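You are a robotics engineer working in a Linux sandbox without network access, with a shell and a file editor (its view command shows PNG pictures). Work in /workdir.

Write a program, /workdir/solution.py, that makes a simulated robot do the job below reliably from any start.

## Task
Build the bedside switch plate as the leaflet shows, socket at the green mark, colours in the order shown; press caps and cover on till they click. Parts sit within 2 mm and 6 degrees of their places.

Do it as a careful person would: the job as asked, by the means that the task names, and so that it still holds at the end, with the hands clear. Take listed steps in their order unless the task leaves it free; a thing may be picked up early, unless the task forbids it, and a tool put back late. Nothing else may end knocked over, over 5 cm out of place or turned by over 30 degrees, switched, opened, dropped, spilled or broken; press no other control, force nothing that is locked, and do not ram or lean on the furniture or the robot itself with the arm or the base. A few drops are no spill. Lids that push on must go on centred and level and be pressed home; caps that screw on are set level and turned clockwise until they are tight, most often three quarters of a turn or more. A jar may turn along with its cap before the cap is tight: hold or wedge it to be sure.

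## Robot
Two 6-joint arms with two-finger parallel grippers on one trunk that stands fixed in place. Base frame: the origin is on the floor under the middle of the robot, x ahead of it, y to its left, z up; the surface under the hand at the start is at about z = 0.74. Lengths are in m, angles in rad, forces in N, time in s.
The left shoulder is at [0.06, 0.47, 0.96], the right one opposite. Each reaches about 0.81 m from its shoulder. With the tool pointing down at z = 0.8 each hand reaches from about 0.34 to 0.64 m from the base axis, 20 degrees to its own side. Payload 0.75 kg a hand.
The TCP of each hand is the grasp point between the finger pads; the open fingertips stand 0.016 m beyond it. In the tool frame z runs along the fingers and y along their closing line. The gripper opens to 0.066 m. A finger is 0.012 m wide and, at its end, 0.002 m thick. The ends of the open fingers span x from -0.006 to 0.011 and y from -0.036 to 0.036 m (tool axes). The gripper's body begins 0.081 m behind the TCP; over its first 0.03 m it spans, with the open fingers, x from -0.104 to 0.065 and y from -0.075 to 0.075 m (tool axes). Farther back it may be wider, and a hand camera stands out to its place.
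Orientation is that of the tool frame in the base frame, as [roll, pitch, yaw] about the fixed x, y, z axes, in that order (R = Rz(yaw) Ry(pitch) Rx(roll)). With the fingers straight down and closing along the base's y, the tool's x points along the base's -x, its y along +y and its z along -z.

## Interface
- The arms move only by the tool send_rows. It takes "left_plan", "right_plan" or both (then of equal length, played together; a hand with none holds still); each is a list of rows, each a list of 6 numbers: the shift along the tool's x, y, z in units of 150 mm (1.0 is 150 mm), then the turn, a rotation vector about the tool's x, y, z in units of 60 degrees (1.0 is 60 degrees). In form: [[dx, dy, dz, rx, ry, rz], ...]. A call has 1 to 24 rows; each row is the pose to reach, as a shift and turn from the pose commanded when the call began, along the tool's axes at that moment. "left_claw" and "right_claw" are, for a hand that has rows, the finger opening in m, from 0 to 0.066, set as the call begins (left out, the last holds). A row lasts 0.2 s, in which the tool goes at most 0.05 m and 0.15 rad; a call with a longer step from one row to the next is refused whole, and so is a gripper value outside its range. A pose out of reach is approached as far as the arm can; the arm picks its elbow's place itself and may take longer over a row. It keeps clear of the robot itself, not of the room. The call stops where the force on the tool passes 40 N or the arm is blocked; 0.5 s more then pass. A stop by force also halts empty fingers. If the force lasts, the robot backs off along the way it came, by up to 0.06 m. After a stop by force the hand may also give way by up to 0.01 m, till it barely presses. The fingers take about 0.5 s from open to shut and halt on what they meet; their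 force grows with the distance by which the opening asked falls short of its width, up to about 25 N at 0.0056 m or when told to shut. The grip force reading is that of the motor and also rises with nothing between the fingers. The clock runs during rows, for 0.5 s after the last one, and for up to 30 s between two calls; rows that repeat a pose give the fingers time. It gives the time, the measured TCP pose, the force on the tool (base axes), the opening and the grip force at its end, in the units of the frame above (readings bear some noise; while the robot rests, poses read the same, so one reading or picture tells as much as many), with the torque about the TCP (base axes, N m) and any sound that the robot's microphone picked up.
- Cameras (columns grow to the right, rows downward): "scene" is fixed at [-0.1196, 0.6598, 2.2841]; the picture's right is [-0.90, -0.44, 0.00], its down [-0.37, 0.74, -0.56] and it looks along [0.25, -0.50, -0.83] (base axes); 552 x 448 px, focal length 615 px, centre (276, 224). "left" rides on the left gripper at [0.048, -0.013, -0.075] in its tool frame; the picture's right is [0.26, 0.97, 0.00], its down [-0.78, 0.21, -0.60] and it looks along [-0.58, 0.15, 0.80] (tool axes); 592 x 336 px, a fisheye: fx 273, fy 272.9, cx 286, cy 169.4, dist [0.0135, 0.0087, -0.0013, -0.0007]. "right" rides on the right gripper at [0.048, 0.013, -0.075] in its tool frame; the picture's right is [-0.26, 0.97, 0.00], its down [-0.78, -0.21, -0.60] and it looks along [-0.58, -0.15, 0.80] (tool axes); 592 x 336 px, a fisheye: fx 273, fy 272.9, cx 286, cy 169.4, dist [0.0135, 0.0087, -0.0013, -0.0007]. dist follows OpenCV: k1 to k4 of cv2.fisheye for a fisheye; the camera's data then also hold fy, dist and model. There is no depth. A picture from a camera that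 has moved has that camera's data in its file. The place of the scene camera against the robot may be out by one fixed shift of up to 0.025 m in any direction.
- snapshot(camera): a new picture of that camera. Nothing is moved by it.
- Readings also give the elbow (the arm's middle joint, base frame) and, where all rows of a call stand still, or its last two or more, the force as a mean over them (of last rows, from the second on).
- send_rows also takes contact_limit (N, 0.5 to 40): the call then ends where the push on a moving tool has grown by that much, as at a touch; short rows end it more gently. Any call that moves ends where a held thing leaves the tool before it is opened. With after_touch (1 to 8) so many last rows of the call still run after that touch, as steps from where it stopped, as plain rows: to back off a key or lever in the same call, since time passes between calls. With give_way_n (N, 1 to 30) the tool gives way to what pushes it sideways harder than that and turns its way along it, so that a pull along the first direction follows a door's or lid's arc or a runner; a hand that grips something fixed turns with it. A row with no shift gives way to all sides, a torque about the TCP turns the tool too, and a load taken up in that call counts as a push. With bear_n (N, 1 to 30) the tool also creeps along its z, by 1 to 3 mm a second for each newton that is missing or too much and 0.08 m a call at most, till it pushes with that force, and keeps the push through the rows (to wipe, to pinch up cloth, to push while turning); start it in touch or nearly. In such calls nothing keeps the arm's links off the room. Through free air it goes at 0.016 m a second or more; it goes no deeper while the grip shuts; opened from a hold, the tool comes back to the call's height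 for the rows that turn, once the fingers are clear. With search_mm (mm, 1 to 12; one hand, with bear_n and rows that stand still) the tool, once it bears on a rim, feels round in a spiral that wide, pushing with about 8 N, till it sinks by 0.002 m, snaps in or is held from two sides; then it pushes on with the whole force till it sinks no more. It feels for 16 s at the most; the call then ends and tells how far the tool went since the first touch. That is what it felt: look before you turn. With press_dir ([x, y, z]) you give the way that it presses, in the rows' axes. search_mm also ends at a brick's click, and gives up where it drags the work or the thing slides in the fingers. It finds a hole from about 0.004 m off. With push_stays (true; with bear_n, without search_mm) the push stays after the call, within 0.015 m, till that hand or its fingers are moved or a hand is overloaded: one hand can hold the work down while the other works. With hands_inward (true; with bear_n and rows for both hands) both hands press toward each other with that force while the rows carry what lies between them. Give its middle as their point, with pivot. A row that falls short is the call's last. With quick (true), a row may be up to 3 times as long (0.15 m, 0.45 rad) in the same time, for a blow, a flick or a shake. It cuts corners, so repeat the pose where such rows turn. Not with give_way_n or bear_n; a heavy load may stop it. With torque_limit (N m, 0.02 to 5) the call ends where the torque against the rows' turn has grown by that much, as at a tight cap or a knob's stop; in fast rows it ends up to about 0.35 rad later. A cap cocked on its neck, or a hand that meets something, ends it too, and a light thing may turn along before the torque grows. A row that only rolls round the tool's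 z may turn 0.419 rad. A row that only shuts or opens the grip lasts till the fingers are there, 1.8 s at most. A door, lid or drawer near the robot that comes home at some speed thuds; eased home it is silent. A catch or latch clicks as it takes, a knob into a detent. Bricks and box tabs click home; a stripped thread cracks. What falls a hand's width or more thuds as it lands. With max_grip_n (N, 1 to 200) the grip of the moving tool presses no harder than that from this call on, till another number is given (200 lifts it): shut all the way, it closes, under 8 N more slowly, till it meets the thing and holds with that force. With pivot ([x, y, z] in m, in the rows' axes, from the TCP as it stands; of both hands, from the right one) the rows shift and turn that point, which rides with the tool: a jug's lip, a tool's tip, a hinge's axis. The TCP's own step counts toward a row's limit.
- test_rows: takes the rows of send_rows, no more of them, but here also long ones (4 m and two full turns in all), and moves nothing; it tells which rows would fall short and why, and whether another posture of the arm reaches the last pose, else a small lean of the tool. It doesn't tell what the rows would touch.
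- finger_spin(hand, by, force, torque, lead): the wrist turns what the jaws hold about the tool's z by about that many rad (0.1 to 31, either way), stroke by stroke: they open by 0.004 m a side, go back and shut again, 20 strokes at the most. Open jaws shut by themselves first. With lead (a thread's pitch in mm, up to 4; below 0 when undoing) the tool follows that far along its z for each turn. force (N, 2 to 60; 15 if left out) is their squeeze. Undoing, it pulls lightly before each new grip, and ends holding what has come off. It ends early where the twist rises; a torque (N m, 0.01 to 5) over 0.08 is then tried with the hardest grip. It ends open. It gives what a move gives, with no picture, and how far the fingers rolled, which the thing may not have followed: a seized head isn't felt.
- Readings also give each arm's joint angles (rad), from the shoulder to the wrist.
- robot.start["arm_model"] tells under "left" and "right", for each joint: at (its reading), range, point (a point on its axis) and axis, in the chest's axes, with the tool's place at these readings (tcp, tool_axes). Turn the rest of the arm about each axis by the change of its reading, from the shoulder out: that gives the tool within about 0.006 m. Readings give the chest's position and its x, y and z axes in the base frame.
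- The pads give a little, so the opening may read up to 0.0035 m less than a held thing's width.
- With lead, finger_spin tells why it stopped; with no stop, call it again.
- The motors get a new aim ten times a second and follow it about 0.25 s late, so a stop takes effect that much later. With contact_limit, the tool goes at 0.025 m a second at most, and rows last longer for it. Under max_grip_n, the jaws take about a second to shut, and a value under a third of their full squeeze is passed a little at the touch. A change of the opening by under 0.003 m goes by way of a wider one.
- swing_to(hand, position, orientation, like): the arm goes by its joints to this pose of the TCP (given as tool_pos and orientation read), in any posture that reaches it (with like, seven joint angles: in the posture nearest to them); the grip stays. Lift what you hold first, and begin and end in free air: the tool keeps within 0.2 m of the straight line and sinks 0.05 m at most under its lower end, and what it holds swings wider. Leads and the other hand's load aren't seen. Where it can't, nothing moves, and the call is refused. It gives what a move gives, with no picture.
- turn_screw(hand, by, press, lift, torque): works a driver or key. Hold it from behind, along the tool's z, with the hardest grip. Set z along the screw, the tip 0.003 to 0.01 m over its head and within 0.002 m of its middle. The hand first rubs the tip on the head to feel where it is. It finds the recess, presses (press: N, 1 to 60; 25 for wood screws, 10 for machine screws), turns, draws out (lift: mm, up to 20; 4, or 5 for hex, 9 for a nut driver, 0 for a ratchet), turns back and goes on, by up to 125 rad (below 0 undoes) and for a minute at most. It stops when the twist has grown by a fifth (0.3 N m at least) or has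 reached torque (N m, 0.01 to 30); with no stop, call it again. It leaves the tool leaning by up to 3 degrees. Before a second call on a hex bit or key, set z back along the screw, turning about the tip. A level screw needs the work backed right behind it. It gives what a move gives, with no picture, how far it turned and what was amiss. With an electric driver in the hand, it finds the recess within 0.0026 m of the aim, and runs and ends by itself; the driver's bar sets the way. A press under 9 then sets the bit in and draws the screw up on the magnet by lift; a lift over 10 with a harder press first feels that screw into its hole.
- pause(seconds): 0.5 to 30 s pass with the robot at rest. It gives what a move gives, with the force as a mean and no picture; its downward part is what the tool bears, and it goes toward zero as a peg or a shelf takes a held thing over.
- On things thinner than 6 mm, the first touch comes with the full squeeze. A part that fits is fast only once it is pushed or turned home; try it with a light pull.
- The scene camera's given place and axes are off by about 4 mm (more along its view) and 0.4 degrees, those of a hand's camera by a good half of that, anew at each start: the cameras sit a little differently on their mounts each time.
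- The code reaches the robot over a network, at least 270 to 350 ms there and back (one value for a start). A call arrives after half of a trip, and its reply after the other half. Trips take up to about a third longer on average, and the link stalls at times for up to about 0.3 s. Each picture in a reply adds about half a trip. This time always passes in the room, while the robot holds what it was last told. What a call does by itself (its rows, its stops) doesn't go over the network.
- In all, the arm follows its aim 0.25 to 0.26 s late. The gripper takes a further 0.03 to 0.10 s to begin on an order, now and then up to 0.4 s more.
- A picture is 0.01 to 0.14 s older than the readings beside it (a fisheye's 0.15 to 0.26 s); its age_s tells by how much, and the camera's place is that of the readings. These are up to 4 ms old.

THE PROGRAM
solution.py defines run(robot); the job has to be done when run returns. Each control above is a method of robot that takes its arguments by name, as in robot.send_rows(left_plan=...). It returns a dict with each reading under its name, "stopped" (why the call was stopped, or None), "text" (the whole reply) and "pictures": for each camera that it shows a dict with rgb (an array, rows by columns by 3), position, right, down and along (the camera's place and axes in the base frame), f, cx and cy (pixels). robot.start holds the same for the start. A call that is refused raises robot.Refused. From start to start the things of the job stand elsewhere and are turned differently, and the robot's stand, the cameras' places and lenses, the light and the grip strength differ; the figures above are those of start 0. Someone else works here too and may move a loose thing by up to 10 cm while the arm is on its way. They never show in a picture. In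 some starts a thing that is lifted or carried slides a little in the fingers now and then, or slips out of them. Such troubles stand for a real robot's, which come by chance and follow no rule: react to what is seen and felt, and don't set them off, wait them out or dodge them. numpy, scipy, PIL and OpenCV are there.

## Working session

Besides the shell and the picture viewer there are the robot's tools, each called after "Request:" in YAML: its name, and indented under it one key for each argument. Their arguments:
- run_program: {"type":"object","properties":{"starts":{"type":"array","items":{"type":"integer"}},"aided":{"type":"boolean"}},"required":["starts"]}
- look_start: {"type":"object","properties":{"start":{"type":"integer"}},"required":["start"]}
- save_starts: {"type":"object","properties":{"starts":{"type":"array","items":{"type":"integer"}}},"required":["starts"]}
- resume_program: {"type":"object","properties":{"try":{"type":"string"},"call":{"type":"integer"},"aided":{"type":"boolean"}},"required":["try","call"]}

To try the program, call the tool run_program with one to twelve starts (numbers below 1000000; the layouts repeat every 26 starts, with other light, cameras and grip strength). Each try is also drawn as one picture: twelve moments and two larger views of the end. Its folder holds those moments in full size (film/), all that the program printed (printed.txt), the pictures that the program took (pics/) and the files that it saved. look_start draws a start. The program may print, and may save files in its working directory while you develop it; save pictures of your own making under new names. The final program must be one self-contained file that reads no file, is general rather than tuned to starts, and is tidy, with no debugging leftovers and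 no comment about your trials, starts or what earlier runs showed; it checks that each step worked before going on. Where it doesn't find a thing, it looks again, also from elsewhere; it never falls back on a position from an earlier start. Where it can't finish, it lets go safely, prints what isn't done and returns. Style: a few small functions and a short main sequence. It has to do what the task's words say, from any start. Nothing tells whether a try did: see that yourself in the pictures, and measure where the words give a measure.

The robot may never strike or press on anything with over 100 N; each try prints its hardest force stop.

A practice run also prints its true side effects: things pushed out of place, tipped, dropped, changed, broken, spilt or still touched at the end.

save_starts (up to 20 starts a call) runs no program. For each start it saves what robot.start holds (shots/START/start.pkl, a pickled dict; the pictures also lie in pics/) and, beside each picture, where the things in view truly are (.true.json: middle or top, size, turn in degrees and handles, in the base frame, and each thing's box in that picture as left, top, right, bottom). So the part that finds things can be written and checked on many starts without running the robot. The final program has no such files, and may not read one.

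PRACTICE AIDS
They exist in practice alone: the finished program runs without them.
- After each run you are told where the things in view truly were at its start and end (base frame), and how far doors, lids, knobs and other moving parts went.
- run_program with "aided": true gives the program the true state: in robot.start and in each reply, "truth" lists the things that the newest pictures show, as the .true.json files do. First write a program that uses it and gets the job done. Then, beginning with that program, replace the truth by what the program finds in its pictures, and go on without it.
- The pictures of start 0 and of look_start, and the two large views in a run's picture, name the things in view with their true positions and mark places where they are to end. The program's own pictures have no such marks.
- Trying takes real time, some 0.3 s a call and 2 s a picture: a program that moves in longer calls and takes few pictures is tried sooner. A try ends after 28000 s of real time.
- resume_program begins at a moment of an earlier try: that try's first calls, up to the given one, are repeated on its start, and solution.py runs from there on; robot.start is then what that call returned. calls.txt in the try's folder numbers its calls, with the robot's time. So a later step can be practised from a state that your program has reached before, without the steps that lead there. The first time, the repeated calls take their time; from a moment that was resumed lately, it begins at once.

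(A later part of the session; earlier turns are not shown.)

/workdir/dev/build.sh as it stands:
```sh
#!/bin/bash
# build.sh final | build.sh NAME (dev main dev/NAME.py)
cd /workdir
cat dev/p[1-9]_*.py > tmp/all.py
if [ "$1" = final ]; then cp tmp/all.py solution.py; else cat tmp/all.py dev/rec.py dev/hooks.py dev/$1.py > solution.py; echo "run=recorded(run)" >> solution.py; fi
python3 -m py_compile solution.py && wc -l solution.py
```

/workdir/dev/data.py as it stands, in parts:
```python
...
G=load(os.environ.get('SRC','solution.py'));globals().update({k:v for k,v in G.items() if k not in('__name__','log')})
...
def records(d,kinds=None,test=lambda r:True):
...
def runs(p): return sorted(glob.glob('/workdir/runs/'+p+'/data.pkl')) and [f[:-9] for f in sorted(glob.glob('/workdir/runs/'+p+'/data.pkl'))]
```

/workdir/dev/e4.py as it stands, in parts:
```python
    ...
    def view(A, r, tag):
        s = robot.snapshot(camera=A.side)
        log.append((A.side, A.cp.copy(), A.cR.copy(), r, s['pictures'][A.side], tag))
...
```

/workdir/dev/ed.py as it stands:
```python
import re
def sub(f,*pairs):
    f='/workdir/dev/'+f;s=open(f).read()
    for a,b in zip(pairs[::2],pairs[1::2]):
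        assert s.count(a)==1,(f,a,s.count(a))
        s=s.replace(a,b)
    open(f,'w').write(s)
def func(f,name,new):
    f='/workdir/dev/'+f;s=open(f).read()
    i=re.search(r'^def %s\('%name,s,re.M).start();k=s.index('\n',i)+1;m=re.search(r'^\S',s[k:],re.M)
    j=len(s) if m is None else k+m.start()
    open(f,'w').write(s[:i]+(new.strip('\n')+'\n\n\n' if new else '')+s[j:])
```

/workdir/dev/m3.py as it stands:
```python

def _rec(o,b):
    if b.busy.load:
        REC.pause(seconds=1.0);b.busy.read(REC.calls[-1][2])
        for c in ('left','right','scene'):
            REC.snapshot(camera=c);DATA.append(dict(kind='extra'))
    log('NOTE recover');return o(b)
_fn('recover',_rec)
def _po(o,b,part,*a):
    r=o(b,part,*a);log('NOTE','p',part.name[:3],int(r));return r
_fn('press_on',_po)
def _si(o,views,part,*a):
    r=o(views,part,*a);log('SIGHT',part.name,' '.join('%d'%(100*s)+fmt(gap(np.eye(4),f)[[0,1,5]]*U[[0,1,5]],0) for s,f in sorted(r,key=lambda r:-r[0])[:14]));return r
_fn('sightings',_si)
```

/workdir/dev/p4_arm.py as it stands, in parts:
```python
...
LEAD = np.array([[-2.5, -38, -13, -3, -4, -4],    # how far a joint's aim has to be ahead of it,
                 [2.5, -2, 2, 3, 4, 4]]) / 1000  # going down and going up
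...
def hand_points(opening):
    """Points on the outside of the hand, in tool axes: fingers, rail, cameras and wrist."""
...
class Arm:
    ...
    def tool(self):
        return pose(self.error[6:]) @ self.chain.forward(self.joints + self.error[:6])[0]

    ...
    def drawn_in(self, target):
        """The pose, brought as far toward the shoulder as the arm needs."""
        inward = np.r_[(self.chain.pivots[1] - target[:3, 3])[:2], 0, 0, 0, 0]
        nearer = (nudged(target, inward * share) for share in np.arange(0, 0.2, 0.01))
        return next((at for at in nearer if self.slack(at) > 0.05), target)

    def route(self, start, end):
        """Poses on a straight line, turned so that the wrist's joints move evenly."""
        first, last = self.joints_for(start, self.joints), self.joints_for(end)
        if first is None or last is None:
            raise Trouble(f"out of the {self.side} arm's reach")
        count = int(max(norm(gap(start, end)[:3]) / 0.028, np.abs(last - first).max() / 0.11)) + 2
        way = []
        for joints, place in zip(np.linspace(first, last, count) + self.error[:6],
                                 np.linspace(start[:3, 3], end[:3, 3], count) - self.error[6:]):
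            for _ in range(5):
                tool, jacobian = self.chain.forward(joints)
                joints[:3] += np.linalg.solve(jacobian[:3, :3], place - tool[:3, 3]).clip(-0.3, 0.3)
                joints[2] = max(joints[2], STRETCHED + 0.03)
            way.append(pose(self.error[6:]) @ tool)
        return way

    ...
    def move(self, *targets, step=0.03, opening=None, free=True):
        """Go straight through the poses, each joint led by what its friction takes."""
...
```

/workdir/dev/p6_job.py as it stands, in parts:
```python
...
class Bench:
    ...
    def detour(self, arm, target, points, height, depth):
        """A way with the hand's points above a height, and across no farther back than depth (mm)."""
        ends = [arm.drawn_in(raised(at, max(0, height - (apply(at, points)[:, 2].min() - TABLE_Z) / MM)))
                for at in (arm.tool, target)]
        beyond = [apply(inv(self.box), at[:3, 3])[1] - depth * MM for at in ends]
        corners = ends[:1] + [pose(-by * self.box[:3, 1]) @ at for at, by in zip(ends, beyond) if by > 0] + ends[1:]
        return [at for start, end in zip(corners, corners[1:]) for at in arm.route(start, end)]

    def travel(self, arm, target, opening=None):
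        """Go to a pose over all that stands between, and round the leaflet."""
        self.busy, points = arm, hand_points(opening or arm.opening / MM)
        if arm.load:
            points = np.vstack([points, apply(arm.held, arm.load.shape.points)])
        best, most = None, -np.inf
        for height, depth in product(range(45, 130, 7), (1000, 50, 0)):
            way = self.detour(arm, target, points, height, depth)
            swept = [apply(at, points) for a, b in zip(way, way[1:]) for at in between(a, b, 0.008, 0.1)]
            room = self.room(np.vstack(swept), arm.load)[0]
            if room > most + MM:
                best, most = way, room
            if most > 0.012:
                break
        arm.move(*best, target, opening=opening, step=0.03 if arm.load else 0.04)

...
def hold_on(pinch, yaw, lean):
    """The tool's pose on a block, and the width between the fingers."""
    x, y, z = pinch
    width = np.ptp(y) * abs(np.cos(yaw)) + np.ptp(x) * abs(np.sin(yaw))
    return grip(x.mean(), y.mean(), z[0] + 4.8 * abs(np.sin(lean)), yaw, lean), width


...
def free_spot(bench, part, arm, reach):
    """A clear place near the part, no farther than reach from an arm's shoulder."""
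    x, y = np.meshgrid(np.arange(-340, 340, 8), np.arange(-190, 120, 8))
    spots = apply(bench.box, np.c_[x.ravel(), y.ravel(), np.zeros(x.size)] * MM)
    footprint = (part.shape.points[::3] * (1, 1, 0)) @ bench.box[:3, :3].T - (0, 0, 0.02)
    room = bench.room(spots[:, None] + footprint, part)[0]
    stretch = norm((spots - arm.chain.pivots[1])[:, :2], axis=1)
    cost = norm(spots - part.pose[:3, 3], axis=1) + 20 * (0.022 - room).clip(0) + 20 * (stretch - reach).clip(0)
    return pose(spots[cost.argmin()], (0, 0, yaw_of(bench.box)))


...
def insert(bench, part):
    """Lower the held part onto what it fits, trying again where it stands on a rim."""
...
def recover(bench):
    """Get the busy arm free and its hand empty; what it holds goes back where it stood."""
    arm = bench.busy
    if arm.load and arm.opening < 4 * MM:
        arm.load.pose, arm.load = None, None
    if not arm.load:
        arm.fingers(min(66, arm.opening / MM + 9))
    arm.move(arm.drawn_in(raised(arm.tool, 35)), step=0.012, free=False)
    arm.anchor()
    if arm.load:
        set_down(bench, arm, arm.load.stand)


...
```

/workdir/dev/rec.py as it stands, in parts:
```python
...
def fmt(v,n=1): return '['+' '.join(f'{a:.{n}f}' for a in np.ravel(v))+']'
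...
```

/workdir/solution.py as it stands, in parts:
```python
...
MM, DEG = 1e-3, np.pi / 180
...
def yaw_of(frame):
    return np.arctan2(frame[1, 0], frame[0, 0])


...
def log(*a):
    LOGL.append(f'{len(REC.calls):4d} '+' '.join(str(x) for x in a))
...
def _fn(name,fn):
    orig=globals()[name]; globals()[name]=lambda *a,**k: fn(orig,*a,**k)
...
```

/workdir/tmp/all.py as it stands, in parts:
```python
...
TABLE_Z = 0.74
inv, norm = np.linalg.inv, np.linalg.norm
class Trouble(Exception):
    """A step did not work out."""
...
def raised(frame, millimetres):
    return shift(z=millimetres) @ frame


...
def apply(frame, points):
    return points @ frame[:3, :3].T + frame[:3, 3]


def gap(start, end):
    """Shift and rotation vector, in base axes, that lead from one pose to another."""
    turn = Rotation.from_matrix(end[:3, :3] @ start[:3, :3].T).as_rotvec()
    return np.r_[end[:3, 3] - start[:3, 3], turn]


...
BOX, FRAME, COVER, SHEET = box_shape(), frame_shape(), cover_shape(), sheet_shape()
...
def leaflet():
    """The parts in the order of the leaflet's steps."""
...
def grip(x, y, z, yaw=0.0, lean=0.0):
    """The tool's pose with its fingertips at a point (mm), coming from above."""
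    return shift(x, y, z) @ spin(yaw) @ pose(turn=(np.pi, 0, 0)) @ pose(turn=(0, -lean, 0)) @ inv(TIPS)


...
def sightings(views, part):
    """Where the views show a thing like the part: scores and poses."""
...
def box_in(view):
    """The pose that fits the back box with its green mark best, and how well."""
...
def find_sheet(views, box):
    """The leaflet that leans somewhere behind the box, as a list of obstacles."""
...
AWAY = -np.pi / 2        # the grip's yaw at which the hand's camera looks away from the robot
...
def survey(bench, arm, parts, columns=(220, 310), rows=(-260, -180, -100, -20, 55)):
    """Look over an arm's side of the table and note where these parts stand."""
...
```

```bash
cd /workdir; cat >> tmp/dry.py <<'EOF'
    if os.environ.get('V'):
        i=[k for k,l in enumerate(L) if 'PICK '+os.environ['V'] in l][0]
        for l in [l for l in L[i:i+44] if ' cal ' not in l and 'locate' not in l and 'track' not in l]: print(l.split('miss')[0][4:])
        print(' '.join('%d'%(c*1e3) for c,n in CL if n==12)[:400])
EOF
echo 6 14 |V=blue xargs -P1 -n1 python3 tmp/dry.py | cut -c1-400
```

```text
Not fitted: blue rocker, black rocker, orange lens, cover plate (out of the right arm's reach).
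6 15s cl24@12 12 r0 l40 r0 r12 l0 r0 l0 r0 l0 r0 l0 r0 r30 r0 r0 r12 r0 r0 r25 r0 r0 r0 r0 r0 r0 r0 ["TROUBLE out of the right arm's reach", "TROUBLE out of the right arm's reach", "TROUBLE out of the right arm's reach", "TROUBLE out of the right arm's reach"]
 PICK blue rocker right [638 -476 740 -0 -0 -107] z [0.124 0.404 -0.906] 43.6
 move r [629.9 -502.6 811.1] 
 move r [634.2 -488.5 779.3] 
 move r [636.7 -480.4 761.2] 
 move r [636.7 -480.4 773.2] 
 move r [599.0 -478.6 773.2] 
 move r [599.0 -478.6 758.2] 
 move r [599.0 -478.6 758.2] 
 move r [599.0 -487.0 788.3] 
 PICK blue rocker right [599 -474 740 0 0 -90] z [0.000 0.000 -1.000] 43.6
 TROUBLE out of the right arm's reach
 NOTE recover
 move r [599.0 -487.0 823.3] 
 PICK blue rocker right [599 -474 740 0 0 -90] z [0.000 0.000 -1.000] 43.6
 TROUBLE out of the right arm's reach
 NOTE recover
 move r [599.0 -487.0 858.3] 
 PICK blue rocker right [599 -474 740 0 0 -90] z [0.000 0.000 -1.000] 43.6
 TROUBLE out of the right arm's reach
 NOTE recover
 move r [599.0 -487.0 893.3] 
 PICK blue rocker right [599 -474 740 0 0 -90] z [0.000 0.000 -1.000] 43.6
 TROUBLE out of the right arm's reach
 NOTE recover
 move r [599.0 -487.0 928.3] 
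 PICK blue rocker right [599 -474 740 0 0 -90] z [0.000 0.000 -1.000] 43.6
 TROUBLE out of the right arm's reach
 NOTE recover
 move r [599.0 -487.0 963.3] 
 PICK blue rocker right [599 -474 740 0 0 -90] z [0.000 0.000 -1.000] 43.6
 TROUBLE out of the right arm's reach
 NOTE recover
 move r [599.0 -487.0 998.3] 
 PICK blue rocker right [599 -474 740 0 0 -90] z [0.000 0.000 -1.000] 43.6
 TROUBLE out of the right arm's reach
 move r [376.3 -397.6 876.6] 
103 95 88 82 76 71 66 62 63 67 96 112 112 97 82 67 65 63 60 49 46 46 46 42 37 34 32 32 32 28 25 24 24 24 24 24 24 24 24 24 24 24 24 25 35 37 39 41 55 70 70 72 74 73 75 75 66 52 44 30 27 27 27 27 27 27 27 27 27 27 27 27 27 27 27 27 27 31 34 35 36 36 36 36 36 36 36 36 37 37 37 37 37 37 43 48 52 53 53 53 53 53 53 54 59 62 64 65 65 65 65 65 70 71 73 75 75 75 75 75 75 81 84 84 84 84 84 84 84 84 84 84 8
14 17s cl4@12 16 r0 l40 r0 l20 r0 r8 l0 r0 l0 r0 l0 r0 r40 r0 r15 r0 r0 r0 r4 r0 r0 r0 r0 r0 []
 PICK blue rocker right [602 -556 740 0 0 -75] z [-0.000 -0.000 -1.000] 43.6
 move r [601.3 -553.4 814.6] 
 move r [601.3 -553.4 779.6] 
 move r [601.3 -553.4 759.6] 
 move r [601.3 -553.4 771.6] 
 move r [471.0 -519.3 771.6] 
 move r [471.0 -519.3 756.6] 
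 move r [471.0 -519.3 756.6] 
 move r [471.0 -519.3 788.6] 
 PICK blue rocker right [471 -522 740 0 0 -90] z [-0.000 -0.000 -1.000] 43.6
 move r [471.0 -519.3 814.6] 
 move r [471.0 -519.3 779.6] 
 move r [471.0 -519.3 759.6] 
 move r [471.0 -519.3 771.6] 
 move r [485.0 -220.6 850.6] 
 move r [485.0 -220.6 838.6] 
 move r [485.0 -220.6 830.6] 
 move r [485.0 -220.6 820.1] 
 move r [485.0 -220.6 820.1] 
 move r [485.0 -220.6 852.1] 
 PICK black rocker right [418 -369 740 0 0 -78] z [-0.000 -0.000 -1.000] 43.6
 move r [417.4 -366.4 814.6] 
123 115 107 100 92 85 78 72 65 59 53 48 43 47 47 41 26 12 8 4 4 4 4 4 4 4 4 4 4 4 4 4 4 4 4 4 4 4 4 4 4 4 4 4 4 4 9 14 26 37 43 52 52 65 73 89 105 92 79 67 61 58 57 57 55 53 51 49 49 49 49 49 49 49 48 51 56 59 60 61 61 63 70 70 70 60 55 52 51 50 50 47 44 43 42 42 42 42 42 54 55 56 57 57 61 69 72 75 78 81 85 89 93 97 101 106 111 111 111 109 107 105 105 104 102 101 101 100 99 98 96 96 96 96 96 96 96
```

```bash
cd /workdir; cat > tmp/e.py <<'EOF'
import sys;sys.path.insert(0,'dev')
from ed import *
sub('p6_job.py','''        return [at for start, end in zip(corners, corners[1:]) for at in arm.route(start, end)]
''','''        legs = [arm.route(start, end) for start, end in zip(corners, corners[1:])]
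        return sum(legs, []) if all(legs) else []
''','''            room = self.room(np.vstack(swept), arm.load)[0]
''','''            room = self.room(np.vstack(swept), arm.load)[0] if way else -np.inf
''','''        arm.move(*best, target,''','''        if best is None:
            raise Trouble(f"the {arm.side} arm finds no way")
        arm.move(*best, target,''','''    footprint = (part.shape.points[::3] * (1, 1, 0)) @ bench.box[:3, :3].T - (0, 0, 0.02)
    room = bench.room(spots[:, None] + footprint, part)[0]
''','''    hold, width = hold_on(part.pinch, 0, 0)
    footprint = part.shape.points[::3] * (1, 1, 0) - (0, 0, 0.02)
    needed = np.vstack([footprint, apply(hold, hand_points(width))]) @ bench.box[:3, :3].T
    room = bench.room(spots[:, None] + needed, part)[0]
''','''    arm.move(arm.drawn_in(raised(arm.tool, 35)), step=0.012, free=False)
''','''    arm.lead = LEAD.copy()
    arm.move(arm.drawn_in(raised(arm.tool, 35 * (arm.tool[2, 3] < TABLE_Z + 0.13))), step=0.012, free=False)
''')
sub('p4_arm.py','''        if first is None or last is None:
            raise Trouble(f"out of the {self.side} arm's reach")
''','''        if first is None or last is None:
            return []
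''','turned so that the wrist\'s joints move evenly."""','turned so that the wrist\'s joints move evenly; none out of reach."""')
EOF
python3 tmp/e.py; dev/build.sh m3;seq 0 19|xargs -P2 -n2 python3 tmp/dry.py | sed 's/ r0//g'|cut -c1-200
```

```text
1277 solution.py
2 14s cl29@6 16 l15 r4 l0 l0 l0 l25 l10 r24 []
0 14s cl50@1 16 l40 l0 r12 l5 l5 l5 r25 r12 r8 []
1 14s cl20@8 16 l40 r8 l0 l0 l0 l0 l20 r12 r4 []
3 16s cl56@1 16 l45 r12 r25 r4 l30 l20 l20 l20 l35 r12 r16 []
4 12s cl35@6 16 l15 r12 r12 l0 l0 l45 r30 r8 r8 []
6 14s cl24@12 16 l40 r12 l0 l0 l0 l0 r30 r12 r25 []
5 13s cl55@8 16 l0 r12 l0 l5 l5 l5 r30 r4 r4 []
7 13s cl22@12 16 l30 r4 l0 l0 l0 l25 l30 r8 []
8 15s cl15@6 16 l0 r8 l0 l0 l0 l45 r35 r4 r4 r12 []
10 13s cl13@12 16 l15 r12 r12 r8 l5 l35 l0 r10 []
9 14s cl40@10 16 l55 r8 l0 l0 l0 l25 r35 r12 r12 []
11 14s cl26@8 16 l40 r8 l0 l10 l5 l30 r20 r12 r12 []
12 17s cl25@8 16 l20 r12 r25 r4 l25 l20 l25 l20 l45 r25 r12 r4 []
14 18s cl4@12 16 l40 l20 r8 l0 l0 l0 r40 r15 r4 []
13 15s cl42@10 16 l10 r12 l0 l0 l0 l0 l30 r4 r24 []
15 16s cl21@10 16 l25 r8 l0 l5 l5 l5 l35 r4 r12 []
16 13s cl22@8 16 l15 r8 r12 l10 l5 l10 r25 r24 []
18 13s cl26@8 16 l35 l0 l0 l0 l0 r12 r8 []
17 14s cl43@10 16 l20 l0 l0 l0 l0 r25 r12 []
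19 14s cl34@8 16 l15 r12 l0 l0 l0 l30 r25 r4 r8 []
```

```bash
cd /workdir; cat > tmp/a10.py <<'EOF'
# offline survey: assignment against the truth
import sys;sys.path.insert(0,'dev')
os=__import__('os');os.environ['SRC']='tmp/all.py'
from data import *
import time
for d in [x for p in sys.argv[1:] for x in runs(p)]:
    R=list(records(d,['look','survey'],lambda r:r.call<60));box=R[1].box;t=time.time()
    R[0].view.camera=box@inv(box_in(R[0].view)[0])@R[0].view.camera
    near=lambda x,y:min(R[1:],key=lambda r:norm(gap(r.tool,box@grip(x,y,165,AWAY))[:3])).view
    b=R[1].bench;b.parts=leaflet();b.fixed=[(BOX,box)]+find_sheet([R[0].view,near(-150,-110),R[1].view,near(190,-100),R[2].view],box)
    b.left,b.right=NS(slack=lambda a:0,n='left'),NS(slack=lambda a:0,n='right');SC={}
    for arm in (b.left,b.right):
        V=[r.view for r in R if r.kind=='survey' and r.side==arm.n]
        def si(v,p): SC[p.name]=sightings(V,p);return SC[p.name]
        G['sightings']=si
        survey(b,arm,[p for p in b.parts if p.clicks==(arm is b.right)])
    T=[x for r in R for x in r.all];o=[]
    for p in b.parts:
        if p.pose is None: o.append('MISS '+p.name);continue
        e=min((gap(a,p.pose)*U for n,a in T if n==p.name),key=lambda e:norm(e[:2]));s=[s for s,f in SC[p.name] if f is p.pose][0]
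        o.append('%d'%(s*100)+(' BAD '+p.name+fmt(e,0) if norm(e[:2])>16 or abs(e[5])>8 else ''))
    spare=max([(s,p.name) for p in b.parts for s,f in SC[p.name] if b.room(apply(raised(f,4),p.shape.points*(.7,.7,0)))[0]>0],default=None)
    print(d[-7:],*o,spare,'%ds'%(time.time()-t),flush=True)
EOF
python3 tmp/a10.py '014_start3*' '014_start40' > tmp/o1 & python3 tmp/a10.py '014_start4[1-5]'; wait; cat tmp/o1
```

```text
start41 37 52 44 44 43 43 34 47 49 43 52 46 46 47 53 38 None 75s
start42 35 53 48 48 46 45 43 51 32 39 42 41 42 42 41 33 (np.float64(0.19383462140265134), 'socket face') 88s
start43 38 51 50 49 44 43 43 49 45 40 46 41 50 45 51 40 None 73s
start44 39 48 51 51 43 42 42 51 38 38 41 43 39 38 48 32 None 79s
start45 41 48 57 50 44 44 42 49 52 50 46 48 50 44 56 41 None 71s
start36 34 50 50 49 40 38 36 47 43 43 48 46 51 42 47 32 None 74s
start37 36 49 46 44 40 40 37 47 50 43 48 44 53 43 57 37 None 89s
start38 36 45 49 44 44 41 38 47 49 50 48 48 50 46 54 41 None 76s
start39 41 54 53 47 46 43 43 52 38 46 48 43 46 36 48 36 None 79s
start40 42 51 49 45 45 44 42 57 44 45 53 40 50 52 46 37 (np.float64(0.20714371027925998), 'socket face') 76s
```

```bash
cd /workdir; cat >> dev/m3.py <<'EOF'
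def _fs(o,views,box):
    r=o(views,box);log('SHEET',r and fmt(np.r_[(inv(box)@r[0][1])[:2,3]*1e3,yaw_of(inv(box)@r[0][1])/DEG],0));return r
_fn('find_sheet',_fs)
def _run(o,robot):
    o(robot);REC.snapshot(camera='scene') if type(REC.robot).__name__!='Offline' else 0
_fn('run',_run)
EOF
dev/build.sh m3; python3 tmp/dry.py 2; cp solution.py tmp/sol_015.py
```

```text
1283 solution.py
2 12s cl29@6 16 r0 l15 r0 r4 l0 r0 l0 r0 l0 r0 l25 r0 l10 r0 r0 r0 r0 r0 r24 r0 r0 r0 []
```

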